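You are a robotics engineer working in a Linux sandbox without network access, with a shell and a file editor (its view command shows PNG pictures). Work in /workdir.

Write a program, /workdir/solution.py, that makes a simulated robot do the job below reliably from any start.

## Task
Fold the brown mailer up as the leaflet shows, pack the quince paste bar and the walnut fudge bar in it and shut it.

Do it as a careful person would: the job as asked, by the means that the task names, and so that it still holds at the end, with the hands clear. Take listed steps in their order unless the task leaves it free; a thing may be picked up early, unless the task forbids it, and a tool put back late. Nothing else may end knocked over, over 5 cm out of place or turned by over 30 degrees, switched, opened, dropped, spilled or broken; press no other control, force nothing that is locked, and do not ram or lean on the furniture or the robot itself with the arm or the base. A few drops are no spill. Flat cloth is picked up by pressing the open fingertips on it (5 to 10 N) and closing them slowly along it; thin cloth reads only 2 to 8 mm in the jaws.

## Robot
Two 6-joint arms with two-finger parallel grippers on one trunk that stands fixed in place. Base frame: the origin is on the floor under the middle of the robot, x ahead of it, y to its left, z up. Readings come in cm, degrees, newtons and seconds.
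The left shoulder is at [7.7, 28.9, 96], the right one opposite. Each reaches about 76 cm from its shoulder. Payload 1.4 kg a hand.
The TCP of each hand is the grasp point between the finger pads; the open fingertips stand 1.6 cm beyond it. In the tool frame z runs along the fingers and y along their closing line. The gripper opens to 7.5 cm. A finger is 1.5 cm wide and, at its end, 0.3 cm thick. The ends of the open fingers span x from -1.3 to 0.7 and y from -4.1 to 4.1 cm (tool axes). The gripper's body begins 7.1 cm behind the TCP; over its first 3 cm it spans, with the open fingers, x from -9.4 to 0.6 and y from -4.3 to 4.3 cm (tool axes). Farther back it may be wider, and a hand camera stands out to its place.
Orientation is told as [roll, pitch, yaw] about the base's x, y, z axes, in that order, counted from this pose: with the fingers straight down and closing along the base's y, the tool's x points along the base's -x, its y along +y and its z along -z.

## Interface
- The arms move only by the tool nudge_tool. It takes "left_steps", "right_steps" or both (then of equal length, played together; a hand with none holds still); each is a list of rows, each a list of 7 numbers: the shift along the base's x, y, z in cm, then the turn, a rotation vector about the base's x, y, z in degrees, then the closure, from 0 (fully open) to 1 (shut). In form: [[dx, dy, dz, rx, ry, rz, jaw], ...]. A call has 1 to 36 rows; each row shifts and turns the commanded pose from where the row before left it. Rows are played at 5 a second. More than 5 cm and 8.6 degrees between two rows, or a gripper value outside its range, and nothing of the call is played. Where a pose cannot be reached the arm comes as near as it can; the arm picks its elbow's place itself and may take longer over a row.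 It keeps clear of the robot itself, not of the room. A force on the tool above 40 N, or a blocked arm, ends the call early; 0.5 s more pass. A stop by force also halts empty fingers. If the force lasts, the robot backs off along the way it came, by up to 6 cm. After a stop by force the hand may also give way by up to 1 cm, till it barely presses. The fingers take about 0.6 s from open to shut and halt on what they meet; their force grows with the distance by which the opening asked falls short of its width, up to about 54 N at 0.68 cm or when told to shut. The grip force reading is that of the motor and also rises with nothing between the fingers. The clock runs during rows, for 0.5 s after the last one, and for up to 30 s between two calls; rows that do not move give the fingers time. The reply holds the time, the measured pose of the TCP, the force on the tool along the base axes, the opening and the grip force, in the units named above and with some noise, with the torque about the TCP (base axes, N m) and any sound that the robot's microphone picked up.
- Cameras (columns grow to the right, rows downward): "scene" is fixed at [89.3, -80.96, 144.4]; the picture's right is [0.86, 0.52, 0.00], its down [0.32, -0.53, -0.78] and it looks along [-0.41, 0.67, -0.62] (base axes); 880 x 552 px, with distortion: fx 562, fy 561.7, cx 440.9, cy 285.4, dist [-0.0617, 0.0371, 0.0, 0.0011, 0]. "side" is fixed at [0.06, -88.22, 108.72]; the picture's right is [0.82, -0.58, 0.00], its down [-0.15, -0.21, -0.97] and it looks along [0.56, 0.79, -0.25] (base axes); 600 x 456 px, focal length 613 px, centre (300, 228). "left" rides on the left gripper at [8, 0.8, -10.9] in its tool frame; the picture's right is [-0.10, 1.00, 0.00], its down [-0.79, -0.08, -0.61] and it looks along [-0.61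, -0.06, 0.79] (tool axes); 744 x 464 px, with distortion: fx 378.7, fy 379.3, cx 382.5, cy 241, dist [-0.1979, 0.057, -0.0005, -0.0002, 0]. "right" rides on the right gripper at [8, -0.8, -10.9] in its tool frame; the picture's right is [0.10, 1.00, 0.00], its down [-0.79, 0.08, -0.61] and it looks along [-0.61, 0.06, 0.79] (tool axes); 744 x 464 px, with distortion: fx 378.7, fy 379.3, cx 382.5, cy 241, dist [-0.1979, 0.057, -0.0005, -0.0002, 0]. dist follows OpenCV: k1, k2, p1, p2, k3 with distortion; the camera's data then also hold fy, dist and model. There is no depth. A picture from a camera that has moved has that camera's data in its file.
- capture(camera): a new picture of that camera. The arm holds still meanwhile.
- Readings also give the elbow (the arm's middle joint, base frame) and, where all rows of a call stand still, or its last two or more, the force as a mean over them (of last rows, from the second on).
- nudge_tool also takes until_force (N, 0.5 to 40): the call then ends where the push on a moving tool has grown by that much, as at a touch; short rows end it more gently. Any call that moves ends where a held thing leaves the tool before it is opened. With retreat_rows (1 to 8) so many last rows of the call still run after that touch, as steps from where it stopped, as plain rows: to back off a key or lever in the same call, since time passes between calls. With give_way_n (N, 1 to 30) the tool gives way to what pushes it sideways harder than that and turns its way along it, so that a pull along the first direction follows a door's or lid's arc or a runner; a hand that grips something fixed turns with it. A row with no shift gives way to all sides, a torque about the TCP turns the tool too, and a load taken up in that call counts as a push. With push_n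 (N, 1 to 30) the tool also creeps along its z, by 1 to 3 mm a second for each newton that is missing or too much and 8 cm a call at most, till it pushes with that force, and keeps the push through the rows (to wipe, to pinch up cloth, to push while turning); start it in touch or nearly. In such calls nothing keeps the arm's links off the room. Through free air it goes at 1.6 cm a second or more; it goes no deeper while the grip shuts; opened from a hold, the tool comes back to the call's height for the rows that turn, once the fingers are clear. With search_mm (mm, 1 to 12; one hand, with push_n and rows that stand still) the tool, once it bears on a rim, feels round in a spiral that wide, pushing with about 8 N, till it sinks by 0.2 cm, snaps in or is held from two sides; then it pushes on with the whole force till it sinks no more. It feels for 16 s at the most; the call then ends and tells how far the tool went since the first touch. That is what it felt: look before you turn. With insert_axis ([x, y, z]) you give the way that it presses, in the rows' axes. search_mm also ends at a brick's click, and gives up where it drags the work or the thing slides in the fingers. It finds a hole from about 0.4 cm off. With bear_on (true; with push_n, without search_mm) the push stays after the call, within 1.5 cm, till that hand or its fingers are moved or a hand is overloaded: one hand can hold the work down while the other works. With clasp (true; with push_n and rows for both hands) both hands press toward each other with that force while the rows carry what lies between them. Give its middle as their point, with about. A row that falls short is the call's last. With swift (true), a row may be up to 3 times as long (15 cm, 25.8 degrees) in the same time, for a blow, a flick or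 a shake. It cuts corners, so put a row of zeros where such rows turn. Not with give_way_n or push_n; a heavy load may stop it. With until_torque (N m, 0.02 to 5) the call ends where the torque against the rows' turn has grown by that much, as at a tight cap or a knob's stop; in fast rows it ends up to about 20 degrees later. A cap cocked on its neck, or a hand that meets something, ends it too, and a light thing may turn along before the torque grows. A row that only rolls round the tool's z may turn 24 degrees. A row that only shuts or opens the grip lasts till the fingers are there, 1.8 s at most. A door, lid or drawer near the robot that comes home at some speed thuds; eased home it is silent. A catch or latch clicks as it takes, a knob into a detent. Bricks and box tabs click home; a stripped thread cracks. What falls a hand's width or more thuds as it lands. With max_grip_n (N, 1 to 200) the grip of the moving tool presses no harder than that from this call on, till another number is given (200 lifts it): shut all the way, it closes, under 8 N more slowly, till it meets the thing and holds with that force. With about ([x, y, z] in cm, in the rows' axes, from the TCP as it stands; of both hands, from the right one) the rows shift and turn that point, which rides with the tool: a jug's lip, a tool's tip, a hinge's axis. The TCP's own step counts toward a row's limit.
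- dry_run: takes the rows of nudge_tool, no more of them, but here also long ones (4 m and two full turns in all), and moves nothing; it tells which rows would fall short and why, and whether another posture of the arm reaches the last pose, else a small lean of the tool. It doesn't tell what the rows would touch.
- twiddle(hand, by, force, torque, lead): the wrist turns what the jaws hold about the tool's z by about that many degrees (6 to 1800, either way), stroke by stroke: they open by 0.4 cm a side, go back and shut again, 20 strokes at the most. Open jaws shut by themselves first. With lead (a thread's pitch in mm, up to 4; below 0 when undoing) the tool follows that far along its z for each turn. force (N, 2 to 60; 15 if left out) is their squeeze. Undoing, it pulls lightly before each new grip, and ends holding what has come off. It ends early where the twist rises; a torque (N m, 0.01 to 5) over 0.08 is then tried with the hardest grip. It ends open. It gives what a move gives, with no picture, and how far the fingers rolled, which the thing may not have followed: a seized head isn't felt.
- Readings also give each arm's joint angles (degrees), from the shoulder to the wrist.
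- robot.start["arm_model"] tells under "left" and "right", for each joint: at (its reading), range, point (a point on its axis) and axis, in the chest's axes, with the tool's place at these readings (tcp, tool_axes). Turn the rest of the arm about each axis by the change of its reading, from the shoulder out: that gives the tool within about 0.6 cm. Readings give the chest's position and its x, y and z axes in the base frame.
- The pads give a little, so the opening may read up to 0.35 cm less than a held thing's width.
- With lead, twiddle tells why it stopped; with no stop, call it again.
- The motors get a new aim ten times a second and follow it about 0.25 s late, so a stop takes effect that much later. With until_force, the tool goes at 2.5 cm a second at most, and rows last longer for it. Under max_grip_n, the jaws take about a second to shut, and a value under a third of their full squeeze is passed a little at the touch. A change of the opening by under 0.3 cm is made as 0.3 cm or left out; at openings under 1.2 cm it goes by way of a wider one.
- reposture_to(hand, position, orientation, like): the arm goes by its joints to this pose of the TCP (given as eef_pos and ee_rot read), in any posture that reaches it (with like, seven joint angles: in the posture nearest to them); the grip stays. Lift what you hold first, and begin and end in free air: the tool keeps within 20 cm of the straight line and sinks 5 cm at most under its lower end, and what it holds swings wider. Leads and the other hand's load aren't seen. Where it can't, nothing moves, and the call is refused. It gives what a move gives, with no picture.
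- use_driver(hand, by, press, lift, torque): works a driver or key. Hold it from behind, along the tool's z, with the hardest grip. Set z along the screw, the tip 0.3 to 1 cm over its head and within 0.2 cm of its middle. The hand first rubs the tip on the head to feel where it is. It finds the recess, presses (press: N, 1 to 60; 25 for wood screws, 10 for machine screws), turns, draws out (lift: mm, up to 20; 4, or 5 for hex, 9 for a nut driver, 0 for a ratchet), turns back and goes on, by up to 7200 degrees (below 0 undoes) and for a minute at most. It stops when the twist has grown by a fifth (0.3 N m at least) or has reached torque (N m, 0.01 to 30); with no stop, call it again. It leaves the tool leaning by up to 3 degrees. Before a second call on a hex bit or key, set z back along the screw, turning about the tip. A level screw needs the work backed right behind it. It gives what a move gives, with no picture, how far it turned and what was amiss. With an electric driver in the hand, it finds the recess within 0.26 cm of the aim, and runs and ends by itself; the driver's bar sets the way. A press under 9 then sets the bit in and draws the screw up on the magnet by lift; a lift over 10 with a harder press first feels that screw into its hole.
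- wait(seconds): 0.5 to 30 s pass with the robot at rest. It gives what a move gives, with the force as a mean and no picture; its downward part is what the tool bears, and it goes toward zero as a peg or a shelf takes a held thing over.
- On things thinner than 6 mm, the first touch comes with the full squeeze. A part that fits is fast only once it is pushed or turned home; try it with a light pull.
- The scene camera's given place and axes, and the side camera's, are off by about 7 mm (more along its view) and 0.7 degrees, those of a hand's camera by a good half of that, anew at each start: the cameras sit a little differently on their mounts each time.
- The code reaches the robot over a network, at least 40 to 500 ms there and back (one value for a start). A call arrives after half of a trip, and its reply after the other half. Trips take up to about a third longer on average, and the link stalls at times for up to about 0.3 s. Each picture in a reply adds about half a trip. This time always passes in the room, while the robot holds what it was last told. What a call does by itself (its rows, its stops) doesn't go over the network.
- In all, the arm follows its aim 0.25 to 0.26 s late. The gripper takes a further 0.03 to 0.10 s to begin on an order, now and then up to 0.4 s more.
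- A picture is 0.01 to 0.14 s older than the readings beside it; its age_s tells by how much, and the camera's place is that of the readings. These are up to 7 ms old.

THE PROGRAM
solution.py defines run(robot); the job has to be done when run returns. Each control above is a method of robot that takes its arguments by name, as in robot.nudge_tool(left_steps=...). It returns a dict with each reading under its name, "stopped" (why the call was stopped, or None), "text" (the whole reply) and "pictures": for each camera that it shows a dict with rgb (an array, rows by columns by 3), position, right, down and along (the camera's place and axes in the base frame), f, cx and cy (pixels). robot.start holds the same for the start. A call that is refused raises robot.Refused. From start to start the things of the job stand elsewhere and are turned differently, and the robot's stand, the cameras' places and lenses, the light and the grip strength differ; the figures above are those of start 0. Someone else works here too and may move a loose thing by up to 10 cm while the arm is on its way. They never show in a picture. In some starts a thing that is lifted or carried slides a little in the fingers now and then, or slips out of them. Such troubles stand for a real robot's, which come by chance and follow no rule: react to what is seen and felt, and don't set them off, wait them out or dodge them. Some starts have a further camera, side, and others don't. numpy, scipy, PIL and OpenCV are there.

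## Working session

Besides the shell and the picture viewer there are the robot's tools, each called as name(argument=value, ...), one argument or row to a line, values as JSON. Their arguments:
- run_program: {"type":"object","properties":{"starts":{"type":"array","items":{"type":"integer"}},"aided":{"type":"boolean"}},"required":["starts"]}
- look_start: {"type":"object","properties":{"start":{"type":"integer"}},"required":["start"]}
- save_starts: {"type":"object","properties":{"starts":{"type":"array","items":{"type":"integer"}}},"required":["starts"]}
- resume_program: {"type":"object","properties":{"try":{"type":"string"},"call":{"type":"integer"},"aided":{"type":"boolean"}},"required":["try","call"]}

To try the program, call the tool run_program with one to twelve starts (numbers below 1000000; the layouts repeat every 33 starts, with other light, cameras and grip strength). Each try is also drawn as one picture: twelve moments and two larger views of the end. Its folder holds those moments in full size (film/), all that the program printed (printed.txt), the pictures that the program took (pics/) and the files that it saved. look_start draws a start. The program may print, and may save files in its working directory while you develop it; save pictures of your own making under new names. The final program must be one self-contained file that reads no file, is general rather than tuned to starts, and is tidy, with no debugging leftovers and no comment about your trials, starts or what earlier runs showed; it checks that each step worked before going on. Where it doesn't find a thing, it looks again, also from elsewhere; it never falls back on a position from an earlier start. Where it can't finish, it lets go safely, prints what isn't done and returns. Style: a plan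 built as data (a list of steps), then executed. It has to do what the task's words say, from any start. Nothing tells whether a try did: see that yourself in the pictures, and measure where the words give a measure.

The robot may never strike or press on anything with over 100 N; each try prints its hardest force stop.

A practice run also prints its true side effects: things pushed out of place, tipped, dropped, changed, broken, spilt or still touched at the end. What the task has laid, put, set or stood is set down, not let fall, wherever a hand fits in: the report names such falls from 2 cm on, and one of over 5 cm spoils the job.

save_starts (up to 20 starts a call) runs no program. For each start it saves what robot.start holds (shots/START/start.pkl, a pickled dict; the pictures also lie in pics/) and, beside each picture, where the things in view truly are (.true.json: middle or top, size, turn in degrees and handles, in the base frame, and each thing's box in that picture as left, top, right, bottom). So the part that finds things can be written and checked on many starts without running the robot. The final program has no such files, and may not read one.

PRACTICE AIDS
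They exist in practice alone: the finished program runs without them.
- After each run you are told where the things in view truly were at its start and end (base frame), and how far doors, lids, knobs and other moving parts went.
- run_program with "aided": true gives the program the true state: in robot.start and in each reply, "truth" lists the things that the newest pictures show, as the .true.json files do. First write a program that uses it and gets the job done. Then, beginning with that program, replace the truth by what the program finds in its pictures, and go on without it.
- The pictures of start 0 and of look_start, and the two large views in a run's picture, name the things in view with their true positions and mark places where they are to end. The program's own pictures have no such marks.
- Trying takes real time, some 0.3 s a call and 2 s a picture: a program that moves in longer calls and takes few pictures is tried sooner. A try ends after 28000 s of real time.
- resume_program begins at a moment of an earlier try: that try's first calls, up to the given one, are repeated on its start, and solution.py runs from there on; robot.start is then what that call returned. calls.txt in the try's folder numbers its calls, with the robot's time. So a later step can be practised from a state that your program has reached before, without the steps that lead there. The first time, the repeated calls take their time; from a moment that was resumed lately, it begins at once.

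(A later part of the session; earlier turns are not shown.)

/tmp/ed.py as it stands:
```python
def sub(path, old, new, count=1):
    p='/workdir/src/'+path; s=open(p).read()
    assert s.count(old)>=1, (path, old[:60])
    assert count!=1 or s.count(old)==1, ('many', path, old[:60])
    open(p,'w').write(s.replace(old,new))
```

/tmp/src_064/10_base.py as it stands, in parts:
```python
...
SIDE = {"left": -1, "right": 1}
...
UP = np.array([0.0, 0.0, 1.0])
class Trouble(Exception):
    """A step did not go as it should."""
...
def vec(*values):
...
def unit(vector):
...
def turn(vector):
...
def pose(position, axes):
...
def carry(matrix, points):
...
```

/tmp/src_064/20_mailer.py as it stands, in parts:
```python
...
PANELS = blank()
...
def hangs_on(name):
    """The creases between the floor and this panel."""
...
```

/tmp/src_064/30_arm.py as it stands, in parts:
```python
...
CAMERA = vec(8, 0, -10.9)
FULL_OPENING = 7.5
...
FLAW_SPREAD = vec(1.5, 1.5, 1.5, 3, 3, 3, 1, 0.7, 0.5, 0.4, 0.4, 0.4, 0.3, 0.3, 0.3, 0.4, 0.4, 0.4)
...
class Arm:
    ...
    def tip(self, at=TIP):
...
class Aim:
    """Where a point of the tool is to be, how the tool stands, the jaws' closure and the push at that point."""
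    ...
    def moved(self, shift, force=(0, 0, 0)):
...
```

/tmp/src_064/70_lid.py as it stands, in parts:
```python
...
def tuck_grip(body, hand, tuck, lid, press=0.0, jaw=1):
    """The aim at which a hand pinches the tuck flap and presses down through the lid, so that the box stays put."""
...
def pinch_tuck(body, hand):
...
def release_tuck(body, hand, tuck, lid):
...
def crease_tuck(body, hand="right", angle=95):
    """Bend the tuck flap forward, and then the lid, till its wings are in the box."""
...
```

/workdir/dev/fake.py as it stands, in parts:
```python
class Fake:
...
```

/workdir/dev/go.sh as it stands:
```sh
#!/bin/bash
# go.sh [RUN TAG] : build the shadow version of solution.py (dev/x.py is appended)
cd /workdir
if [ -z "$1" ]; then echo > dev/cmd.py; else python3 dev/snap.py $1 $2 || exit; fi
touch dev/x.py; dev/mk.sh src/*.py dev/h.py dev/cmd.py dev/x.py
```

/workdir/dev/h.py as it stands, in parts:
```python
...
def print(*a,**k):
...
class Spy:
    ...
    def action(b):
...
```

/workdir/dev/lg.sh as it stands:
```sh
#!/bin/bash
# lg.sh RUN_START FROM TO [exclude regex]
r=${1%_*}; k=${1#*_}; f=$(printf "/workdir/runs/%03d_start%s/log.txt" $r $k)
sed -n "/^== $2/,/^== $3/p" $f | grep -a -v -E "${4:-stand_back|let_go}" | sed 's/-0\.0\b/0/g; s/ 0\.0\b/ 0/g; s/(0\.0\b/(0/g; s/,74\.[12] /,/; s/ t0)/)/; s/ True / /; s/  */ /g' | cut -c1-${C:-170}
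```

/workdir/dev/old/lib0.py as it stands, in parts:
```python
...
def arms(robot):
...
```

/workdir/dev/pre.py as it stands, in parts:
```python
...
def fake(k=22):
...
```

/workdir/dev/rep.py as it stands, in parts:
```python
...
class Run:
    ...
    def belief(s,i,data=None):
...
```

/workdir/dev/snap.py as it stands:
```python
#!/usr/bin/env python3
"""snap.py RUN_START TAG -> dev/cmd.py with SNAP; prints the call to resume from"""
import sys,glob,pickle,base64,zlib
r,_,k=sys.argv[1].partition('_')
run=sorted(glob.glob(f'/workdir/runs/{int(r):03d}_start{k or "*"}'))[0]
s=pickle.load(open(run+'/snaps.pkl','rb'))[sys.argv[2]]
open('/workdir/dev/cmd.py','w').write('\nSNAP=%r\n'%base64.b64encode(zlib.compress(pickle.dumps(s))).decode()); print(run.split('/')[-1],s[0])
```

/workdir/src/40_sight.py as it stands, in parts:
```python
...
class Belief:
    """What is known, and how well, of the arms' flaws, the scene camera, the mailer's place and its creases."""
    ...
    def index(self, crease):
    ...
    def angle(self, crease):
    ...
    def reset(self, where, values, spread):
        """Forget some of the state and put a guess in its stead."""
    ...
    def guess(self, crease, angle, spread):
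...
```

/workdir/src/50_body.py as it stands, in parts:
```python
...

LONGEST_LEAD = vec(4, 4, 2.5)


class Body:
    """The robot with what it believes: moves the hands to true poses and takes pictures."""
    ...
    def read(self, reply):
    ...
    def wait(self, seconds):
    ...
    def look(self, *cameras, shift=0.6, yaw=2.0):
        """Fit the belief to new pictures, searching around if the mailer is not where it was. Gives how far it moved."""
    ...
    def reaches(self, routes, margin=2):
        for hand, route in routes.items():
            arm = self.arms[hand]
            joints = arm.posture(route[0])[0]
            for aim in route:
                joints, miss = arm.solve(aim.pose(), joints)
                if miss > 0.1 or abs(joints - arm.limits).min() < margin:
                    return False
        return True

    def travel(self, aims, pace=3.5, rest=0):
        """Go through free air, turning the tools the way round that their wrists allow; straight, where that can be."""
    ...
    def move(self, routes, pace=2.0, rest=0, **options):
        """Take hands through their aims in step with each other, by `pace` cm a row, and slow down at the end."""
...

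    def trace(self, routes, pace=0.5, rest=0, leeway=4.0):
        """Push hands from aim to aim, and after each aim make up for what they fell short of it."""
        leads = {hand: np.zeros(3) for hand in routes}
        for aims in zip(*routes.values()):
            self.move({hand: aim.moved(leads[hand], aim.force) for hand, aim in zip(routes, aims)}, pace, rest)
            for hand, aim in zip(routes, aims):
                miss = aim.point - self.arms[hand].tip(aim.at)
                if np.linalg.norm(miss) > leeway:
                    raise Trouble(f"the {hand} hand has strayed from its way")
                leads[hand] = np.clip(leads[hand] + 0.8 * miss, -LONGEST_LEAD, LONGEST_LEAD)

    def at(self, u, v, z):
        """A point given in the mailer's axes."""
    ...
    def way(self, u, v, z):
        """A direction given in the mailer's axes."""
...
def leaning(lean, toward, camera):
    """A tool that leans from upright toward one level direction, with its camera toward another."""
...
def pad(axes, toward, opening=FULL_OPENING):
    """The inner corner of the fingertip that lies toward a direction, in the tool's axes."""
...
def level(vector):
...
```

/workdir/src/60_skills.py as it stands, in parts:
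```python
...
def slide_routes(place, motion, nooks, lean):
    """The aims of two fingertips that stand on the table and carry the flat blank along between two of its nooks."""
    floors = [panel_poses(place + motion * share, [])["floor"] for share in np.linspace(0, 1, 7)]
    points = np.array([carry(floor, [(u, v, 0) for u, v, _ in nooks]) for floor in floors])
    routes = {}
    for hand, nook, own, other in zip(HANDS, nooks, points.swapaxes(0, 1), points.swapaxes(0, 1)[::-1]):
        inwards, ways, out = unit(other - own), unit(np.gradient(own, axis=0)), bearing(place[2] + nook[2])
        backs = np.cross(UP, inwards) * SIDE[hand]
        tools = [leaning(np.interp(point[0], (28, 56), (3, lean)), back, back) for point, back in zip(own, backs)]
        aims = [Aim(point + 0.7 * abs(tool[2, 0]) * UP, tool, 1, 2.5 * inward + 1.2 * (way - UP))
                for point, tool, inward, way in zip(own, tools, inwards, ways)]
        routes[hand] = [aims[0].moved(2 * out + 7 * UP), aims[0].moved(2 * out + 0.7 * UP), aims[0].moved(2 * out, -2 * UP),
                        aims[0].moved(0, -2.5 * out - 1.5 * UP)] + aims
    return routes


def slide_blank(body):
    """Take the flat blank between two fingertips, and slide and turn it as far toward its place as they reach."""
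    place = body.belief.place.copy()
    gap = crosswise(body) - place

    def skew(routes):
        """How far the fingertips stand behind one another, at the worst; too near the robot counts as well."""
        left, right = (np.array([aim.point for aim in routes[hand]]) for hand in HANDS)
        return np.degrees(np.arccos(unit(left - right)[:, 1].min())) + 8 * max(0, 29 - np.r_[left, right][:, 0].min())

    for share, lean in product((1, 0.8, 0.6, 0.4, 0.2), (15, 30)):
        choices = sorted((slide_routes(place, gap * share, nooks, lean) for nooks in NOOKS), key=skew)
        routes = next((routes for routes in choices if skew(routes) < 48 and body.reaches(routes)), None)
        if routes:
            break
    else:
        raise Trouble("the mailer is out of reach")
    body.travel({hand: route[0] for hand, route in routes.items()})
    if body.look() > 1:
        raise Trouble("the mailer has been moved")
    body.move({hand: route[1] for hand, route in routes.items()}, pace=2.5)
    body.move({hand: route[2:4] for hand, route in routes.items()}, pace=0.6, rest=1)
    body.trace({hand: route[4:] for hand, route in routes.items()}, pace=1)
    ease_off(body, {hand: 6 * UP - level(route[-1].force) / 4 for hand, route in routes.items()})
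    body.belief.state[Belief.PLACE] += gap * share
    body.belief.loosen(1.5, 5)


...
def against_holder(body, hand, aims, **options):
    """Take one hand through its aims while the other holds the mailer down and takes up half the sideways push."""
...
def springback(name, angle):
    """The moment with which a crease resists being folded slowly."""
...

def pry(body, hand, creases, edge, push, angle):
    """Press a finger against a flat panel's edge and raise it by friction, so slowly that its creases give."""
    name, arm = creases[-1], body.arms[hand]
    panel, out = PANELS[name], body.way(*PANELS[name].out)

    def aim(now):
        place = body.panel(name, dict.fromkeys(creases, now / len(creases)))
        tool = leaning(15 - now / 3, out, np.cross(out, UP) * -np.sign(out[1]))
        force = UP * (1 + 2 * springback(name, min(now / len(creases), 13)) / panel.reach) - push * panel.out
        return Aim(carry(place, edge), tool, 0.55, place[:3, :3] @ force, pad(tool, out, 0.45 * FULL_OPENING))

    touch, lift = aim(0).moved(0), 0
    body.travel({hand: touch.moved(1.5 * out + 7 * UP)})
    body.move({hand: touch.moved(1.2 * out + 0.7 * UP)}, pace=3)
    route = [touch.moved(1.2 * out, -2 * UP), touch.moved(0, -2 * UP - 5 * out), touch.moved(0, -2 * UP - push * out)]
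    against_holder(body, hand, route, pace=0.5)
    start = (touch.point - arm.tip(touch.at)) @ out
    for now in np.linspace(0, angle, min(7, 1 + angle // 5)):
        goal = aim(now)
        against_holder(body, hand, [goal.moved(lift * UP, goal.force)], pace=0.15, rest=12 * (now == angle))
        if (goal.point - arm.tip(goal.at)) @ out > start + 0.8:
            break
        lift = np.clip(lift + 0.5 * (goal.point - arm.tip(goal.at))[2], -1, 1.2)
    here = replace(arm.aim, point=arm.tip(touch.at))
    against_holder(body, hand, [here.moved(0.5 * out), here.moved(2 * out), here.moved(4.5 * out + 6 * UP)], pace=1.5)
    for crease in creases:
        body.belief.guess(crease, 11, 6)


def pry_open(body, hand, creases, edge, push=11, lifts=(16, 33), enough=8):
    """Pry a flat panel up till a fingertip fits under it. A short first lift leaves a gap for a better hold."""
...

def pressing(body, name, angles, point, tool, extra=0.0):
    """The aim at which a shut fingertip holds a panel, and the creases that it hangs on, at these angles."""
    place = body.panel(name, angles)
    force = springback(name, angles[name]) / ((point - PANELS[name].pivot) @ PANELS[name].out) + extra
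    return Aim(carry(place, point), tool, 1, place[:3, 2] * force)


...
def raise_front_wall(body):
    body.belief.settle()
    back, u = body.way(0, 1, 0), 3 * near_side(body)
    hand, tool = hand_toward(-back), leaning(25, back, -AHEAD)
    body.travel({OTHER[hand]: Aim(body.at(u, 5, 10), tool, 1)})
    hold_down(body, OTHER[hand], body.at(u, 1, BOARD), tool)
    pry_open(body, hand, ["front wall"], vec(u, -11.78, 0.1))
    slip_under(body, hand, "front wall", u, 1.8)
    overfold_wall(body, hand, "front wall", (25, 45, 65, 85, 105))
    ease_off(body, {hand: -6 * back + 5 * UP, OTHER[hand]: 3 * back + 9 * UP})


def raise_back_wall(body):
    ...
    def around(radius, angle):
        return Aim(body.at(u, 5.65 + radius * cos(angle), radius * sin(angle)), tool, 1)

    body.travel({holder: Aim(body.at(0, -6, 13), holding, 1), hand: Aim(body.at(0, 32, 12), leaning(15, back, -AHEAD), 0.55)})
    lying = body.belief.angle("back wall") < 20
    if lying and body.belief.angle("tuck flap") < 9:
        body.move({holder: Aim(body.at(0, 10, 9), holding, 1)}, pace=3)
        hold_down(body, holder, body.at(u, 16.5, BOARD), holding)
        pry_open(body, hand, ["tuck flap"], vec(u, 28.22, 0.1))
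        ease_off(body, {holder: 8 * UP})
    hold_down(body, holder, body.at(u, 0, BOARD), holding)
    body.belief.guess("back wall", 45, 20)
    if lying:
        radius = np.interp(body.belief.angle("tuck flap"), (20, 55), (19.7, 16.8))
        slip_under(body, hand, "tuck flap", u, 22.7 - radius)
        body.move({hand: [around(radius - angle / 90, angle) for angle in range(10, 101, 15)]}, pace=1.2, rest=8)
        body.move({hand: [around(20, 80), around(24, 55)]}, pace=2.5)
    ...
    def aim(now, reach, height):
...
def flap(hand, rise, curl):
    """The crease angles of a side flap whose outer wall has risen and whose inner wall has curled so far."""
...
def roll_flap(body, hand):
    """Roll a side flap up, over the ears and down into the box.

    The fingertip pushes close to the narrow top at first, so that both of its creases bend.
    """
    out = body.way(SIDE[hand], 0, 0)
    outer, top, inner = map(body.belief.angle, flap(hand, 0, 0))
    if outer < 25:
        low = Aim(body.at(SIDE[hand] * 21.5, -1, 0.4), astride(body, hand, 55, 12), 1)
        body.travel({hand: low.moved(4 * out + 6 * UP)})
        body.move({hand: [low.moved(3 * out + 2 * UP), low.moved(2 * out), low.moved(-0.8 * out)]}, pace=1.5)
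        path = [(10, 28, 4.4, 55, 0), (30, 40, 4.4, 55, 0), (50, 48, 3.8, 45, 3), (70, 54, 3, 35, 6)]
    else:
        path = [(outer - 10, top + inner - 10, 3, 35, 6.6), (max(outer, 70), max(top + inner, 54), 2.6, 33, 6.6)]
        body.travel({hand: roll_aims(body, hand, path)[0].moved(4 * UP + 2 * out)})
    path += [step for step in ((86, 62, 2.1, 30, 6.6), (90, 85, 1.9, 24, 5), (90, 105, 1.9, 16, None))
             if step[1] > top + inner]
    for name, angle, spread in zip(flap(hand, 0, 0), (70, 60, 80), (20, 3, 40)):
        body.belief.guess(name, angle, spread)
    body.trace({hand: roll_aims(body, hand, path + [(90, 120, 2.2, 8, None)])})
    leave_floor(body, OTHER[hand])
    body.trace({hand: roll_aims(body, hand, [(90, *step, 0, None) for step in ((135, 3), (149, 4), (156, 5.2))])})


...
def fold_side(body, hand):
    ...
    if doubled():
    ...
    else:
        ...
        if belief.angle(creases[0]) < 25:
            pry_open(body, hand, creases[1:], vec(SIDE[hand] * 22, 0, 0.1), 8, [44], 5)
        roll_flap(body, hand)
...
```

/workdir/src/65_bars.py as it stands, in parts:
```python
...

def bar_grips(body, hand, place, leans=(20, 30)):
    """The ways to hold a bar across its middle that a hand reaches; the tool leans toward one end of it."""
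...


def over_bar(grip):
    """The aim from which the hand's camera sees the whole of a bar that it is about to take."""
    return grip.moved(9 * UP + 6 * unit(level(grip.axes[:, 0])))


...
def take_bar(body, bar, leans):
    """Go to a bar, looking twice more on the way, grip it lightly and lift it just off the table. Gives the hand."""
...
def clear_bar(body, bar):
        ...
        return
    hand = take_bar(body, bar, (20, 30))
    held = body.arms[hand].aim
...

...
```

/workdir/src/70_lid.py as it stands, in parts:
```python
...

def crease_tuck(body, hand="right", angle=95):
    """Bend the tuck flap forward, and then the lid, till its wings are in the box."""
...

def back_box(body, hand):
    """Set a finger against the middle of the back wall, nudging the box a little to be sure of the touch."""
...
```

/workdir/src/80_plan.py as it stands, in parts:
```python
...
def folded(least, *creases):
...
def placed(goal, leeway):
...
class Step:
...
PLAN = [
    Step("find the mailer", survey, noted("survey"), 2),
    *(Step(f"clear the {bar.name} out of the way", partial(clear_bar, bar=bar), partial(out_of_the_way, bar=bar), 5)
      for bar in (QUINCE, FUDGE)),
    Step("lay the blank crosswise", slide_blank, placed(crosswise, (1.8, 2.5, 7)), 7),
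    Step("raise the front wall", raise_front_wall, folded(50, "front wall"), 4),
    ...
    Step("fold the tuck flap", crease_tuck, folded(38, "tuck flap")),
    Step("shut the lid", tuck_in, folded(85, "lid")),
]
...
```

resume_program(
  try="065_start28",
  call=38,
  aided=true,
)

```text
start 28: the program ran to its end; ended at 61 s after 129 calls; force stops 0; side effects: none; picture: runs/073_start28/film.png
truly, at the start (base frame, cm): brown mailer middle [32.5, 0.9, 74.1], turned -91.0 degrees; quince paste bar middle [41.3, 28.5, 74.9], turned -173.0 degrees; brown mailer inside top [32.9, 0.9, 74.3], turned -91.0 degrees; walnut fudge bar middle [27.5, -36.7, 74.8], turned -40.0 degrees; brown mailer left outer wall middle [32.8, 13.3, 74.1], turned to -0.0 degrees (shut 90.0, open 0.0); brown mailer left wall top middle [32.9, 16.7, 74.1], turned to 0.0 degrees (shut 90.0, open 0.0); brown mailer left front ear middle [24.2, 12.6, 74.1], turned to -0.0 degrees (shut 90.0, open 0.0); brown mailer left inner wall middle [32.9, 20.1, 74.1], turned to 0.0 degrees (shut 90.0, open 0.0); brown mailer left back ear middle [41.3, 12.3, 74.1], turned to 0.0 degrees (shut 90.0, open 0.0); brown mailer front wall middle [23.9, 1.1, 74.1], turned to 0.0 degrees (shut 90.0, open 0.0); brown mailer right wall top middle [32.2, -14.8, 74.1], turned to 0.0 degrees (shut 90.0, open 0.0); brown mailer back wall middle [41.3, 0.8, 74.1], turned to -0.0 degrees (shut 90.0, open 0.0); brown mailer right inner wall middle [32.1, -18.2, 74.1], turned to 0.0 degrees (shut 90.0, open 0.0); brown mailer right outer wall middle [32.3, -11.5, 74.1], turned to -0.0 degrees (shut 90.0, open 0.0); brown mailer right front ear middle [23.7, -10.4, 74.1], turned to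 -0.0 degrees (shut 90.0, open 0.0); brown mailer right back ear middle [40.9, -10.7, 74.1], turned to 0.0 degrees (shut 90.0, open 0.0)
truly, at the end (base frame, cm): brown mailer middle [32.5, 0.9, 74.1], turned -91.0 degrees; quince paste bar middle [42.1, 41.8, 74.9], turned 180.0 degrees; brown mailer inside top [32.9, 0.9, 74.3], turned -91.0 degrees; walnut fudge bar middle [27.5, -36.7, 74.8], turned -40.0 degrees; brown mailer right inner wall middle [32.1, -18.2, 74.1], turned to 0.0 degrees (shut 90.0, open 0.0); brown mailer right wall top middle [32.2, -14.8, 74.1], turned to 0.0 degrees (shut 90.0, open 0.0); brown mailer right outer wall middle [32.3, -11.5, 74.1], turned to -0.0 degrees (shut 90.0, open 0.0); brown mailer right back ear middle [40.9, -10.7, 74.1], turned to 0.0 degrees (shut 90.0, open 0.0); brown mailer left inner wall middle [32.9, 20.1, 74.1], turned to 0.0 degrees (shut 90.0, open 0.0); brown mailer left wall top middle [32.9, 16.7, 74.1], turned to 0.0 degrees (shut 90.0, open 0.0); brown mailer left outer wall middle [32.8, 13.3, 74.1], turned to -0.0 degrees (shut 90.0, open 0.0); brown mailer right front ear middle [23.7, -10.4, 74.1], turned to -0.0 degrees (shut 90.0, open 0.0); brown mailer left front ear middle [24.2, 12.6, 74.1], turned to -0.0 degrees (shut 90.0, open 0.0); brown mailer right lid wing middle [49.6, -9.9, 74.1], turned to 0.0 degrees (shut 90.0, open 0.0); brown mailer left back ear middle [41.3, 12.3, 74.1], turned to 0.0 degrees (shut 90.0, open 0.0); brown mailer front wall middle [23.9, 1.1, 74.1], turned to 0.0 degrees (shut 90.0, open 0.0)
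truly, parts that move: brown mailer left outer wall turns from 90 (shut) to 0 (open) degrees: -0 at the start, -0 to -0 on the way, -0 at the end; brown mailer left wall top turns from 90 (shut) to 0 (open) degrees: 0 at the start, 0 to 0 on the way, 0 at the end; brown mailer left front ear turns from 90 (shut) to 0 (open) degrees: -0 at the start, -0 to -0 on the way, -0 at the end; brown mailer left inner wall turns from 90 (shut) to 0 (open) degrees: 0 at the start, 0 to 0 on the way, 0 at the end; brown mailer left back ear turns from 90 (shut) to 0 (open) degrees: 0 at the start, 0 to 0 on the way, 0 at the end; brown mailer front wall turns from 90 (shut) to 0 (open) degrees: 0 at the start, 0 to 0 on the way, 0 at the end; brown mailer right wall top turns from 90 (shut) to 0 (open) degrees: 0 at the start, 0 to 0 on the way, 0 at the end; brown mailer back wall turns from 90 (shut) to 0 (open) degrees: -0 at the start, -0 to -0 on the way, -0 at the end
lean 0 z 75 b0 c180 d14.7 cam(13 -30 88) r6.7 | b-15 c140 d15.4 cam(15 -29 88) r8.8 | b30 c180 d15.4 cam(11 -22 88) r9.3 | b30 c230 d18.1 cam(17 -27 88) r11.0 | b55 c200 d22.9 cam(12 -14 88) r17.0
lean 0 z 83.5 b0 c180 d16.8 cam(15 -30 96) r8.8 | b-15 c140 d15.4 cam(15 -29 96) r8.8 | b30 c180 d15.4 cam(11 -22 96) r9.3 | b30 c230 d16.8 cam(15 -28 96) r9.6 | b55 c200 d21.6 cam(11 -15 96) r15.7
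lean 20 z 75 b0 c180 d24.3 cam(19 -30 84) r12.5 | b-15 c140 d23.6 cam(20 -29 84) r13.9 | b30 c180 d28.4 cam(19 -16 84) r19.2 | b30 c230 d22.2 cam(18 -28 84) r11.9 | b55 c200 d36.0 cam(16 -5 84) r27.2
lean 20 z 83.5 b0 c180 d20.2 cam(14 -30 93) r8.4 | b-15 c140 d18.1 cam(14 -27 93) r9.0 | b30 c180 d17.4 cam(9 -21 93) r9.3 | b30 c230 d17.4 cam(14 -30 93) r7.5 | b55 c200 d22.9 cam(8 -15 93) r14.9
lean 0 z 90 b0 c180 d14.7 cam(13 -30 102) r6.7 | b-15 c140 d14.7 cam(14 -29 102) r8.2 | b30 c180 d14.7 cam(11 -23 102) r8.7 | b30 c230 d14.7 cam(14 -29 102) r7.7 | b55 c200 d14.7 cam(7 -21 102) r9.3
END  call 42 t54 cpu1 pics 3 M(32.5,0.9,74.1 y-91 t0) err(0.1 -0.1 -0.5) 
tries
```

```bash
cd /workdir && cp -r src /tmp/src_065 && cat /tmp/ed.py && python3 - <<'E'
exec(open('/tmp/ed.py').read())
s=open('/workdir/src/60_skills.py').read()
i=s.index('def pry(body'); j=s.index('def pressing(')
new='''def edge_tool(out, lean, dip=0, yaw=0):
    """A tool whose jaws close across an edge: it dips on its camera's side, leans outward and swings that side out."""
    camera = np.cross(out, UP) * -np.sign(out[1])
    return turn(np.cross(camera, out) * yaw) @ turn(np.cross(UP, out) * lean) @ leaning(dip, camera, camera)


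def meet_edge(body, hand, push):
    """Set a fingertip on the table beside a flat panel and slide it up to the edge that it is to push on."""
    out = -unit(level(push.force))
    body.travel({hand: push.moved(1.5 * out + 7 * UP)})
    body.move({hand: push.moved(1.2 * out + 0.7 * UP)}, pace=3)
    route = [push.moved(1.2 * out, -2 * UP), push.moved(0, -2 * UP - 5 * out), push.moved(0, level(push.force) - 2 * UP)]
    against_holder(body, hand, route, pace=0.5)


def wedge_up(body, hand, name, u, opening=3.4):
    """Get a finger under a flat panel and raise it till its crease has given.

    The fingertip rocks on the table while its high corner presses on the panel's edge and takes that along.
    Then the finger leans back, so that its low corner goes into the gap.
    """
    panel, jaw = PANELS[name], 1 - opening / FULL_OPENING
    out, edge = body.way(*panel.out), vec(u, 0, 0) + panel.out * (panel.hinge + panel.reach)

    def rocking(lean, dip, yaw, push):
        tool = edge_tool(out, lean, dip, yaw)
        height = abs(tool[2]) @ (1.3, 0.3, 0)
        return Aim(body.at(*edge) + height * UP, tool, jaw, -2 * UP - push * out, pad(tool, out, opening) - (0.7, 0, 0))

    def lifting(angle):
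        tool, push = edge_tool(out, 45), 0.5 + 2 * springback(name, min(angle, 15)) / panel.reach
        point = carry(body.panel(name, {name: angle}), edge)
        return Aim(point, tool, jaw, push * (UP - out), pad(tool, out, opening) - (0, 0, 1.3))

    meet_edge(body, hand, rocking(10, 0, 14, 8))
    poses = [(10, 0, 14, 8), (10, 24, 14, 8), (28, 24, 4, 8), (45, 18, 0, 4)]
    against_holder(body, hand, [rocking(*now) for pair in zip(poses, poses[1:]) for now in np.linspace(*pair, 12)[1:]])
    against_holder(body, hand, [lifting(angle) for angle in range(11, 47, 7)], pace=0.25, rest=8)
    free = lifting(24)
    against_holder(body, hand, [free.moved(0), free.moved(3 * out), free.moved(6 * out + 5 * UP)], pace=1.5)
    body.belief.guess(name, 18, 8)


def pry_flap(body, hand, opening=3.4):
    """Press a finger against a side flap's edge and raise it by friction, till the inner wall's crease has given."""
    arm, name, out = body.arms[hand], f"{hand} inner wall", body.way(SIDE[hand], 0, 0)

    def prying(curl, push):
        place, tool = body.panel(name, flap(hand, 0, curl)), edge_tool(out, 15 - curl / 3)
        force = place[:3, :3] @ (-SIDE[hand] * push, 0, 1 + min(curl, 26) / 20)
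        return Aim(carry(place, (SIDE[hand] * 22, 0, 0.1)), tool, 1 - opening / FULL_OPENING, force, pad(tool, out, opening))

    def overshoot(aim):
        return (aim.point - arm.tip(aim.at)) @ out

    meet_edge(body, hand, prying(0, 8))
    start, lift = overshoot(prying(0, 8)), 0
    for curl in np.linspace(0, 44, 7):
        goal = prying(curl, 8)
        against_holder(body, hand, [goal.moved(lift * UP, goal.force)], pace=0.15, rest=12 * (curl == 44))
        if overshoot(goal) > start + 0.8:
            break
        lift = np.clip(lift + 0.5 * (goal.point - arm.tip(goal.at))[2], -1, 1.2)
    here = replace(arm.aim, point=arm.tip(arm.aim.at))
    against_holder(body, hand, [here.moved(0.5 * out), here.moved(2 * out), here.moved(4.5 * out + 6 * UP)], pace=1.5)
    for crease in hangs_on(name)[:2]:
        body.belief.guess(crease, 11, 6)


def open_gap(body, creases, least, action):
    """Work on a flat panel till it stays far enough off the table for a fingertip to go under it."""
    for _ in range(3):
        if sum(map(body.belief.angle, creases)) < least:
            action()
            body.look()
    if sum(map(body.belief.angle, creases)) < 0.75 * least:
        raise Trouble(f"the {creases[-1]} does not come off the table")


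'''
open('/workdir/src/60_skills.py','w').write(s[:i]+new+s[j:])
f='60_skills.py'
sub(f,'''pry_open(body, hand, ["front wall"], vec(u, -11.78, 0.1))''','''open_gap(body, ["front wall"], 9, partial(wedge_up, body, hand, "front wall", u))''')
sub(f,'''pry_open(body, hand, ["tuck flap"], vec(u, 28.22, 0.1))''','''open_gap(body, ["tuck flap"], 9, partial(wedge_up, body, hand, "tuck flap", u))''')
sub(f,'''pry_open(body, hand, creases[1:], vec(SIDE[hand] * 22, 0, 0.1), 8, [44], 5)''','''open_gap(body, creases[1:], 5, partial(pry_flap, body, hand))''')
sub(f,'''(50, 48, 3.8, 45, 3), (70, 54, 3, 35, 6)]''','''(50, 46, 3.2, 45, 3), (70, 46, 1.8, 35, 6)]''')
sub(f,'''    path += [step for step in ((86, 62, 2.1, 30, 6.6), (90, 85, 1.9, 24, 5), (90, 105, 1.9, 16, None))
             if step[1] > top + inner]''','''    over = ((86, 48, 0.9, 30, 6.6), (90, 66, 0.9, 28, 6.6), (90, 85, 1.2, 24, 5), (90, 105, 1.8, 16, None))
    path += [step for step in over if step[1] > top + inner]''')
f='50_body.py'
sub(f,'''                if miss > 0.1 or abs(joints - arm.limits).min() < margin:
                    return False''','''                ahead, _, height = carry(aim.pose(), CAMERA)
                cramped = ahead < np.interp(height, (85, 90), (20, 17))     # the camera would meet the trunk
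                if miss > 0.1 or abs(joints - arm.limits).min() < margin or cramped:
                    return False''')
f='65_bars.py'
sub(f,'''    return grip.moved(9 * UP + 6 * unit(level(grip.axes[:, 0])))''','''    return grip.moved(9 * UP + 2 * grip.axes[:, 0] - 12 * level(grip.axes[:, 2]))''')
sub(f,'def bar_grips(body, hand, place, leans=(20, 30)):','def bar_grips(body, hand, place, leans):')
sub(f,'hand = take_bar(body, bar, (20, 30))','hand = take_bar(body, bar, (20, 30, 5, -10))')
f='70_lid.py'
s=open('/workdir/src/'+f).read()
i=s.index('def crease_tuck'); j=s.index('def back_box')
new='''def crease_tuck(body, hand="right"):
    """Bend the tuck flap forward past square."""
    pinch_tuck(body, hand)
    steps = np.linspace((body.belief.angle("tuck flap"), -3), (95, -15), 8)
    body.move({hand: [tuck_grip(body, hand, *step, 7) for step in steps]}, pace=0.5)
    body.wait(2.5)
    body.move({hand: tuck_grip(body, hand, 75, -8, 4)}, pace=0.5)
    release_tuck(body, hand, 52, 0)


def crease_lid(body, hand="right"):
    """Take the lid forward by its tuck flap, till its wings are in the box."""
    pinch_tuck(body, hand)
    body.trace({hand: [tuck_grip(body, hand, *step, 3) for step in ((48, 12), (45, 22), (42, 29), (38, 35))]}, rest=2)
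    body.wait(3)
    body.move({hand: tuck_grip(body, hand, 43, 26)}, pace=0.5)
    release_tuck(body, hand, 48, 16)


'''
open('/workdir/src/'+f,'w').write(s[:i]+new+s[j:])
sub('80_plan.py','''    Step("shut the lid"''','''    Step("tip the lid forward", crease_lid, folded(9, "lid")),
    Step("shut the lid"''')
sub('80_plan.py','placed(crosswise, (1.8, 2.5, 7)), 7)','placed(crosswise, (1.8, 2.5, 7)), 10)')
E
cat dev/fake.py | cut -c1-200 | head -70
```

```text
def sub(path, old, new, count=1):
    p='/workdir/src/'+path; s=open(p).read()
    assert s.count(old)>=1, (path, old[:60])
    assert count!=1 or s.count(old)==1, ('many', path, old[:60])
    open(p,'w').write(s.replace(old,new))
class Fake:
    class Refused(Exception): pass
    def __init__(s,k):
        s.start=pickle.load(open(f'/workdir/shots/{k}/start.pkl','rb')); s.rows=0; s.looks=0; s.T=truth(k); s.held=None
        s.bars={b:np.r_[s.T[b.name]['centre'][:2],s.T[b.name]['yaw']] for b in (QUINCE,FUDGE)}
    def __getattr__(s,n): return lambda **k:{'stopped':None}
WATCH=[]
def play(b,arms,commands,**o):
    F.rows+=len(commands); F.body=b
    for w in WATCH: w(b,arms,commands)
    for a,(c,j) in zip(arms,commands[-1]):
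        a.command=a.chain(c)[0]; a.asked=c; a.jaw=j; a.joints=a.goal; a.reading=a.chain(a.goal)[0]; a.opening=7.5*(1-j); a.opening=.88 if .55<a.opening<.88 else a.opening
        if o.get('max_grip_n')==BAR_GRIP and j==1:
            near=min(F.bars,key=lambda q:np.linalg.norm(F.bars[q][:2]-a.tip()[:2]))
            if np.linalg.norm(F.bars[near][:2]-a.tip()[:2])<3: F.held=(a.name,near)
        if F.held and F.held[0]==a.name:
            if j<1: F.held=None
            else: a.opening=4.5; x=a.true_pose()[:3,0]; F.bars[F.held[1]]=np.r_[a.tip()[:2],np.degrees(np.arctan2(x[1],x[0]))]
    b.sounds.append('click')
Body.play=play; Body.read=lambda b,r:None
def _pic(b,c): F.looks+=1
Body.picture=_pic
def _find(B,*a): m=F.T['brown mailer']; B.reset(Belief.PLACE,[*m['centre'][:2],m['yaw']],1)
Belief.find=_find; Belief.learn=lambda B,*a,**k:True; Belief.see_fingertips=lambda B,p:None
Bar.find=lambda bar,*a,**k:F.bars[bar].copy()
_rake=rake
def rake(b,h,place,*a):
    _rake(b,h,place,*a); near=min(F.bars,key=lambda q:np.linalg.norm(F.bars[q][:2]-place[:2])); F.bars[near][:2]+=12*homeward(b,h,vec(*place[:2],0))[:2]
Bar.lies_in=lambda *a:True
```

```bash
cd /workdir && cat > dev/sl.py <<'E'
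#!/usr/bin/env python3
"""sl.py [starts]: number of slides on the kinematic fake"""
import sys,pickle,glob,json,os,io,contextlib,traceback
exec(open('/workdir/dev/pre.py').read())
exec(open('/workdir/dev/fake.py').read())
for k in (sys.argv[1:] or range(33)):
    F=Fake(int(k)); b=Body(F); m=F.T['brown mailer']; b.belief.reset(Belief.PLACE,[*m['centre'][:2],m['yaw']],1); b.depth=np.clip(b.belief.place[0]-3,38,43)
    for a in b.arms.values(): a.flaws=np.random.RandomState(int(k)).randn(len(a.flaws))*FLAW_SPREAD*.7*float(os.environ.get('F',0))
    st=PLAN[3]; o=[]
    for n in range(10):
        if st.check(b): break
        try: st.action(b)
        except Trouble as e: o.append(str(e)); break
        o.append('(%.0f,%.0f,%.0f)'%tuple(b.belief.place))
    print(k,'(%.0f,%.0f,%.0f)'%(*m['centre'][:2],m['yaw']),len(o),' '.join(o) if len(o)>1 else '')
E
(python3 dev/sl.py $(seq 0 16) > /tmp/a.txt &  python3 dev/sl.py $(seq 17 32) > /tmp/b.txt; wait); cat /tmp/a.txt /tmp/b.txt; W=300 python3 dev/dry.py 28 22 5
```

```text
0 (47,-1,-54) 1 
1 (39,-9,-118) 1 
2 (45,-0,-101) 2 (43,7,-164) (42,9,-180)
3 (42,-12,-119) 1 
4 (39,6,-145) 1 
5 (46,19,122) 1 
6 (46,-15,-125) 1 
7 (51,-7,133) 1 
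8 (50,-20,150) 1 
9 (50,-11,-13) 1 
10 (41,0,-73) 1 
11 (44,3,-20) 1 
12 (37,-9,-91) 2 (38,5,-162) (38,9,-180)
13 (32,-10,-90) 2 (34,-9,-54) (38,-9,0)
14 (54,6,48) 1 
15 (36,-0,-100) 1 
16 (36,1,-87) 2 (38,-7,-17) (38,-9,0)
17 (40,-5,-78) 1 
18 (39,13,-140) 1 
19 (48,-9,-59) 1 
20 (44,-12,-80) 2 (42,-10,-16) (41,-9,0)
21 (44,-11,165) 1 
22 (42,-18,6) 1 
23 (45,-1,-159) 1 
24 (41,0,112) 2 (39,5,153) (38,9,180)
25 (32,4,-105) 1 
26 (37,-11,-50) 1 
27 (53,-11,51) 1 
28 (32,1,-91) 2 (35,4,-127) (38,9,-180)
29 (47,4,-55) 1 
30 (42,5,-96) 2 (39,8,-163) (38,9,-180)
31 (47,-17,15) 1 
32 (40,-8,-126) 1 
28 661 s 111 looks The mailer is folded, packed and shut.
22 636 s 103 looks The mailer is folded, packed and shut.
5 636 s 103 looks The mailer is folded, packed and shut.
```

```bash
cd /workdir && C=160 dev/lg.sh 65_10 "3.1" "3.6" "let_go|look#|stand_back|ease_off" | sed 's/slide_blank//' | awk 'NR<=13||NR>=13&&NR<=36' ; for k in 0 1 3 5 6 8 13 19 22 31; do grep -a -E "^== (3\.|4\.1)" runs/065_start$k/log.txt | sed -E 's/.*M\(([^,]*),([^,]*),[^ ]* y([-0-9]*).*/(\1,\2,\3)/' | tr '\n' ' '; echo " <- $k"; done
```

```text
== 3.1 lay the blank crosswise call 66 t104 M(40.3,0.2,y-75) err(0.2 0.4 0.4) 
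 67  l(-10.2 23.9 7.5) r(16.0 -7.6 6.9) 
 71  l(-10.4 23.9 1.2) r(16.0 -7.7 0.7) 
 72  l(-9.1 22.8 0.5) r(14.4 -5.7 0.4)e(-0.2 0.6 0.2) M(40.7,0.6,y-74)
 73  l(-9.0 22.8 0.5) r(14.5 -5.6 0.4)e(-0.1 0.7 0.2) 
 74  l(-10.9 19.6 0.5)e(1.0 0.2 0.2) r(16.5 -2.0 0.7)e(-0.6 1.8 0.5) M(39.5,-1.4,y-65)
 75  l(-13.1 15.3 0.5)e(1.4 0 0.2) r(17.3 -1.0 0.6)e(-1.5 0.2 0.4)F(-2 -2 7) M(37.8,-3.1,y-57)
 76  l(-15.8 10.6 0.4)e(0.5 0.3 0.1) r(19.4 1.2 0.6)e(-0.4 -0.3 0.4)F(-2 -3 5) M(38.5,-5.2,y-50)
 77  l(-17.1 5.7 0.3)e(0 0.9 0.1) r(19.9 3.2 0.7)e(0 -0.7 0.4)F(-2 -5 9) M(39.5,-5.9,y-45)
 78  l(-16.7 0.1 0.3)e(0.2 1.2 0.2)F(0 6 2) r(19.7 5.0 0.7)e(0.2 -1.0 0.4)F(-0 -5 10) M(40.5,-6.0,y-42)
 79  l(-15.2 -6.0 0.2)e(0.3 1.1 0.2)F(-2 4 4) r(18.9 7.1 0.7)e(0.4 -0.5 0.4)F(2 -8 12) M(41.7,-5.6,y-39)
== 3.2 lay the blank crosswise call 84 t133 M(41.8,-5.5,y-38) err(0.2 0.2 -0.2) 
 85  l(-10.2 23.8 7.1) r(-3.0 -14.2 6.8) 
 89  l(-10.2 23.8 0.8) r(-2.9 -14.1 0.6) 
 90  l(-8.6 22.2 0.2) r(-3.1 -14.0 0.1)e(-0.1 -2.0 0)F(0 -6 4) 
 91  l(-8.8 21.8 0.2)e(-0.2 -0.7 0.1) r(-3.1 -14.0 0.1)e(-0.1 -1.9 0.1)F(1 -4 5) 
 92  l(-9.9 20.7 0.2)e(1.2 0.2 0.1) r(-2.4 -13.1 0)e(-0.7 0.1 0)F(-1 -3 4) M(42.0,-6.6,y-39)
 93  l(-12.9 19.2 0.2)e(0.7 0.9 0.1)F(3 4 3) r(-0.8 -13.0 0)e(-0.3 1.2 0) M(42.7,-6.7,y-35)
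 94  l(-15.2 15.5 0.2)e(0.6 -0.3 0.1) r(0.9 -13.4 0.1)e(0.1 1.7 0.1) M(42.8,-7.0,y-34)
 95  l(-17.2 13.1 0.2)e(0.7 0 0.1) r(2.4 -14.6 0.2)e(0.4 1.1 0.1) 
 96  l(-18.8 10.7 0.2)e(0.9 0.5 0.1)F(3 5 2) r(3.3 -15.8 0.2)e(0.2 0.5 0.1) 
 97  l(-20.6 7.3 0.2)e(0.8 0.2 0.2)F(2 4 3) r(4.2 -16.7 0.2) 
== 3.3 lay the blank crosswise call 102 t158 M(42.8,-7.0,y-34) err(0.2 0.3 0.5) 
 103  l(-10.2 23.8 7.2) r(-3.0 -14.2 6.6)e(0 -0.2 -0.5) 
 107  l(-10.3 23.9 0.8) r(-2.9 -14.0 0.7) 
 108  l(-7.6 22.4 0.5)e(0.9 -0.1 0.3) r(-2.8 -12.1 0.1) M(43.6,-7.1,y-33)
 109  l(-8.2 22.2 0.4)e(0.4 -0.3 0.3) r(-2.8 -12.1 0.1) 
 110  l(-10.2 21.3 0.2)e(1.0 0.5 0.1) r(-2.4 -12.3 0.1)e(-0.1 0.8 0) M(44.0,-7.7,y-35)
 111  l(-12.7 18.5 0.2)e(1.1 -0.4 0.1) r(-1.7 -13.0 0.1)e(-0.2 1.0 0.1) M(45.2,-8.6,y-33)
 112  l(-15.3 16.8 0.2)e(0.8 0 0.1) r(-0.9 -14.1 0.1)e(-0.1 0.6 0.1) 
 113  l(-17.8 14.5 0.2)e(0.6 0 0.1) r(-0.2 -15.0 0.1) 
 114  l(-19.5 12.5 0.2)e(1.0 0.5 0.2) r(0.5 -15.9 0.1) 
 EXTRA 115 nudge_tool {'left hand out of reach, approached as far as the arm can': "row 5 (row 5: the arm would meet the robot's body; short by 0.6 cm and 1.0 d
 116  l(-20.7 10.6 0.2)e(1.7 1.2 0.2)F(3 4 3) r(1.1 -16.6 0.1) 
== 3.4 lay the blank crosswise call 122 t185 M(45.2,-8.6,y-33) err(0.2 0.3 0.5) 
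 123  l(-10.2 23.8 7.3) r(-3.2 -14.2 6.8) 
(47.2,-0.8,-54) (47.1,-5.0,-35) (49.6,-7.0,-20) (51.8,-7.5,-14) (48.5,-5.6,6) (42.7,-9.0,1)  <- 0
(38.7,-9.2,-118) (38.2,8.1,-177)  <- 1
(41.7,-12.3,-119) (39.7,9.4,-180)  <- 3
(45.9,18.8,122) (42.2,8.7,179)  <- 5
(45.6,-14.6,-126) (42.8,9.0,-178)  <- 6
(49.9,-20.4,150) (45.2,4.2,174) (44.2,8.8,179)  <- 8
(31.6,-9.7,-90) (34.3,-11.2,-65) (38.1,-9.1,-1)  <- 13
(47.5,-9.0,-59) (48.7,-6.3,-40) (47.7,-7.2,1) (43.2,-9.2,1)  <- 19
(42.1,-17.7,6) (39.1,-9.1,0)  <- 22
(47.0,-16.3,15) (42.7,-8.7,6)  <- 31
```

```bash
cd /workdir && python3 - <<'E'
exec(open('/tmp/ed.py').read())
f='50_body.py'
sub(f,'''LONGEST_LEAD = vec(4, 4, 2.5)


''','')
sub(f,'def trace(self, routes, pace=0.5, rest=0, leeway=4.0):','def trace(self, routes, pace=0.5, rest=0, leeway=4.0, most=(4, 4, 2.5)):')
sub(f,'after each aim make up for what they fell short of it."""','after each aim make up for what they fell short of it, up to `most`."""')
sub(f,'-LONGEST_LEAD, LONGEST_LEAD)','-vec(*most), most)')
f='60_skills.py'
sub(f,'''        aims = [Aim(point + 0.7 * abs(tool[2, 0]) * UP, tool, 1, 2.5 * inward + 1.2 * (way - UP))''','''        aims = [Aim(point + 0.2 * inward + 0.7 * abs(tool[2, 0]) * UP, tool, 1, 4.5 * inward + 1.2 * (way - UP))''')
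sub(f,'aims[0].moved(0, -2.5 * out - 1.5 * UP)]','aims[0].moved(0, -4 * out - 1.2 * UP)]')
sub(f,'route[4:] for hand, route in routes.items()}, pace=1)','route[4:] for hand, route in routes.items()}, pace=1, most=(3, 3, 0.3))')
E
grep -n "^== 3.1" runs/065_start0/log.txt; echo 'STOP[:]=[4]' > dev/x.py; dev/go.sh 65_10 3.1
```

```text
54:== 3.1 lay the blank crosswise call 53 t81 M(47.2,-0.8,74.1 y-54 t0) err(1.0 -0.1 -0.0) 
065_start10 66
```

resume_program(
  try="065_start10",
  call=66,
  aided=true,
)

```text
start 10: the program ran to its end; ended at 158 s after 39 calls; force stops 0; side effects: none; picture: runs/074_start10/film.png
truly, at the start (base frame, cm): brown mailer middle [40.8, 0.0, 74.1], turned -73.0 degrees; quince paste bar middle [38.3, 33.8, 74.9], turned 62.0 degrees; brown mailer inside top [41.2, 0.1, 74.3], turned -73.0 degrees; walnut fudge bar middle [66.5, -21.2, 74.8], turned -69.0 degrees; brown mailer left wall top middle [36.1, 15.1, 74.1], turned to 0.0 degrees (shut 90.0, open 0.0); brown mailer left inner wall middle [35.1, 18.2, 74.1], turned to 0.0 degrees (shut 90.0, open 0.0); brown mailer left front ear middle [29.2, 8.4, 74.1], turned to -0.0 degrees (shut 90.0, open 0.0); brown mailer left outer wall middle [37.1, 11.8, 74.1], turned to -0.0 degrees (shut 90.0, open 0.0); brown mailer left back ear middle [45.5, 13.5, 74.1], turned to 0.0 degrees (shut 90.0, open 0.0); brown mailer front wall middle [32.5, -2.6, 74.1], turned to 0.0 degrees (shut 90.0, open 0.0); brown mailer back wall middle [49.1, 2.6, 74.1], turned to -0.0 degrees (shut 90.0, open 0.0); brown mailer left lid wing middle [54.2, 15.2, 74.1], turned to 0.0 degrees (shut 90.0, open 0.0); neck gasket middle [37.6, -66.0, 74.3], turned -90.0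 degrees; brown mailer lid middle [57.2, 5.2, 74.1], turned to -0.0 degrees (shut 90.0, open 0.0); brown mailer right front ear middle [36.1, -13.5, 74.1], turned to -0.0 degrees (shut 90.0, open 0.0); brown mailer right outer wall middle [44.5, -11.8, 74.1], turned to -0.0 degrees (shut 90.0, open 0.0)
truly, at the end (base frame, cm): brown mailer middle [37.9, -9.5, 74.2], turned 1.0 degrees; quince paste bar middle [42.6, 41.1, 74.9], turned 0.0 degrees; brown mailer inside top [37.9, -9.1, 74.3], turned 1.0 degrees; walnut fudge bar middle [42.6, -41.8, 74.8], turned 0.0 degrees; brown mailer left lid wing middle [27.2, 7.6, 74.2], turned to 0.1 degrees (shut 90.0, open 0.0); brown mailer tuck flap middle [37.5, 15.9, 74.2], turned to 0.1 degrees (shut 90.0, open 0.0); brown mailer lid middle [37.6, 7.8, 74.2], turned to 0.0 degrees (shut 90.0, open 0.0); brown mailer left front ear middle [26.6, -18.2, 74.2], turned to 0.0 degrees (shut 90.0, open 0.0); brown mailer left back ear middle [26.3, -1.1, 74.2], turned to 0.1 degrees (shut 90.0, open 0.0); brown mailer back wall middle [37.8, -0.8, 74.2], turned to -0.0 degrees (shut 90.0, open 0.0); brown mailer front wall middle [38.1, -18.2, 74.2], turned to 0.0 degrees (shut 90.0, open 0.0); brown mailer right lid wing middle [48.1, 8.0, 74.2], turned to 0.0 degrees (shut 90.0, open 0.0); brown mailer left outer wall middle [25.5, -9.7, 74.1], turned to -0.0 degrees (shut 90.0, open 0.0); brown mailer left wall top middle [22.1, -9.8, 74.1], turned to 0.0 degrees (shut 90.0, open 0.0); brown mailer right back ear middle [49.3, -0.7, 74.2], turned to 0.0 degrees (shut 90.0, open 0.0); brown mailer left inner wall middle [18.8, -9.8, 74.1], turned to 0.0 degrees (shut 90.0, open 0.0)
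truly, parts that move: brown mailer left wall top turns from 90 (shut) to 0 (open) degrees: 0 at the start, 0 to 0 on the way, 0 at the end; brown mailer left inner wall turns from 90 (shut) to 0 (open) degrees: 0 at the start, 0 to 0 on the way, 0 at the end; brown mailer left front ear turns from 90 (shut) to 0 (open) degrees: -0 at the start, -0 to -0 on the way, 0 at the end; brown mailer left outer wall turns from 90 (shut) to 0 (open) degrees: -0 at the start, -0 to -0 on the way, -0 at the end; brown mailer left back ear turns from 90 (shut) to 0 (open) degrees: 0 at the start, 0 to 0.1 on the way, 0.1 at the end; brown mailer front wall turns from 90 (shut) to 0 (open) degrees: 0 at the start, 0 to 0 on the way, 0 at the end; brown mailer back wall turns from 90 (shut) to 0 (open) degrees: -0 at the start, -0 to -0 on the way, -0 at the end; brown mailer left lid wing turns from 90 (shut) to 0 (open) degrees: 0 at the start, 0 to 0.6 on the way, 0.1 at the end
lay the blank crosswise: the right hand has strayed from its way
END 4.1 call 105 t158 cpu2 pics 15 M(37.9,-9.5,74.2 y1 t0) err(0.2 0.3 0.2) 
tries 3.2
```

```bash
cd /workdir && C=160 dev/lg.sh 74_10 "3.1" "4.1" "let_go|look#|stand_back|ease_off" | sed 's/slide_blank//' | head -40
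```

```text
== 3.1 lay the blank crosswise call 69 t104 M(40.3,0.2,y-75) err(0.2 0.4 0.4) 
 70  l(-10.2 23.7 7.5) r(16.1 -7.4 6.9) M(40.3,0.2,y-75)
 74  l(-10.2 23.8 1.2) r(16.0 -7.5 0.7) 
 75  l(-7.9 22.3 0.6)e(0.7 -0.2 0.2) r(14.8 -6.8 0.3)e(0.3 -0.7 0.2)F(3 -5 3) M(40.2,-0.2,y-76)
 76  l(-7.9 22.3 0.6)e(0.7 -0.2 0.2)F(-1 6 2) r(14.8 -6.7 0.4)e(0.3 -0.6 0.2)F(2 -6 4) 
 77  l(-9.9 18.7 0.6)e(1.9 -0.6 0.2)F(2 5 2) r(15.0 0.8 1.2)e(-2.0 4.5 1.0) M(38.1,-1.9,y-69)
lay the blank crosswise: the right hand has strayed from its way
== 3.2 lay the blank crosswise call 87 t131 M(38.1,-1.9,y-69) err(0.2 0.4 0.1) 
 88  l(-10.1 23.6 7.3) r(16.0 -7.4 7.1) 
 92  l(-10.1 23.7 0.9) r(16.0 -7.5 0.7) 
 93  l(-7.9 23.0 0.4)e(0.6 0.5 0.2) r(14.6 -6.5 0.1)F(2 -5 3) M(38.6,-1.7,y-70)
 94  l(-7.9 23.0 0.4)e(0.6 0.5 0.2)F(-0 6 4) r(14.7 -6.5 0.1)F(3 -4 3) 
 95  l(-11.9 20.1 0.4)F(-1 5 3) r(16.8 -3.5 0.2)F(3 -7 2) M(38.5,-2.9,y-57)
 96  l(-14.3 16.8 0.3)F(-2 6 3) r(18.2 -0.7 0.2)F(4 -5 2) M(38.5,-4.1,y-46)
 97  l(-16.3 12.6 0.3)F(-4 5 4) r(19.1 2.1 0.3)F(5 -4 2) M(38.5,-5.5,y-34)
 98  l(-17.5 7.8 0.3)F(-5 4 5) r(19.3 4.8 0.3)e(0.2 0.5 0.2)F(7 -2 1) M(38.5,-6.7,y-23)
 99  l(-17.7 2.8 0.3)F(-4 3 5) r(18.9 6.6 0.3)F(6 -1 1) M(38.1,-8.0,y-12)
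 100  l(-17.1 -2.7 0.3)F(-4 2 5) r(18.0 8.8 0.4)F(6 -1 0) Rout=2 M(38.2,-9.4,y0)
== 4.1 raise the front wall call 105 t158 M(37.9,-9.5,y1) err(0.2 0.3 0.2) 
```

```bash
cd /workdir && python3 - <<'E'
exec(open('/tmp/ed.py').read())
f='60_skills.py'
sub(f,'4.5 * inward + 1.2 * (way - UP))','4.5 * inward + 2 * way - 3 * UP)')
sub(f,'aims[0].moved(2 * out, -2 * UP),','aims[0].moved(2 * out, -3 * UP),')
sub(f,'aims[0].moved(0, -4 * out - 1.2 * UP)]','aims[0].moved(0, -4 * out - 3 * UP)]')
E
dev/go.sh 65_10 3.1
```

```text
065_start10 66
```

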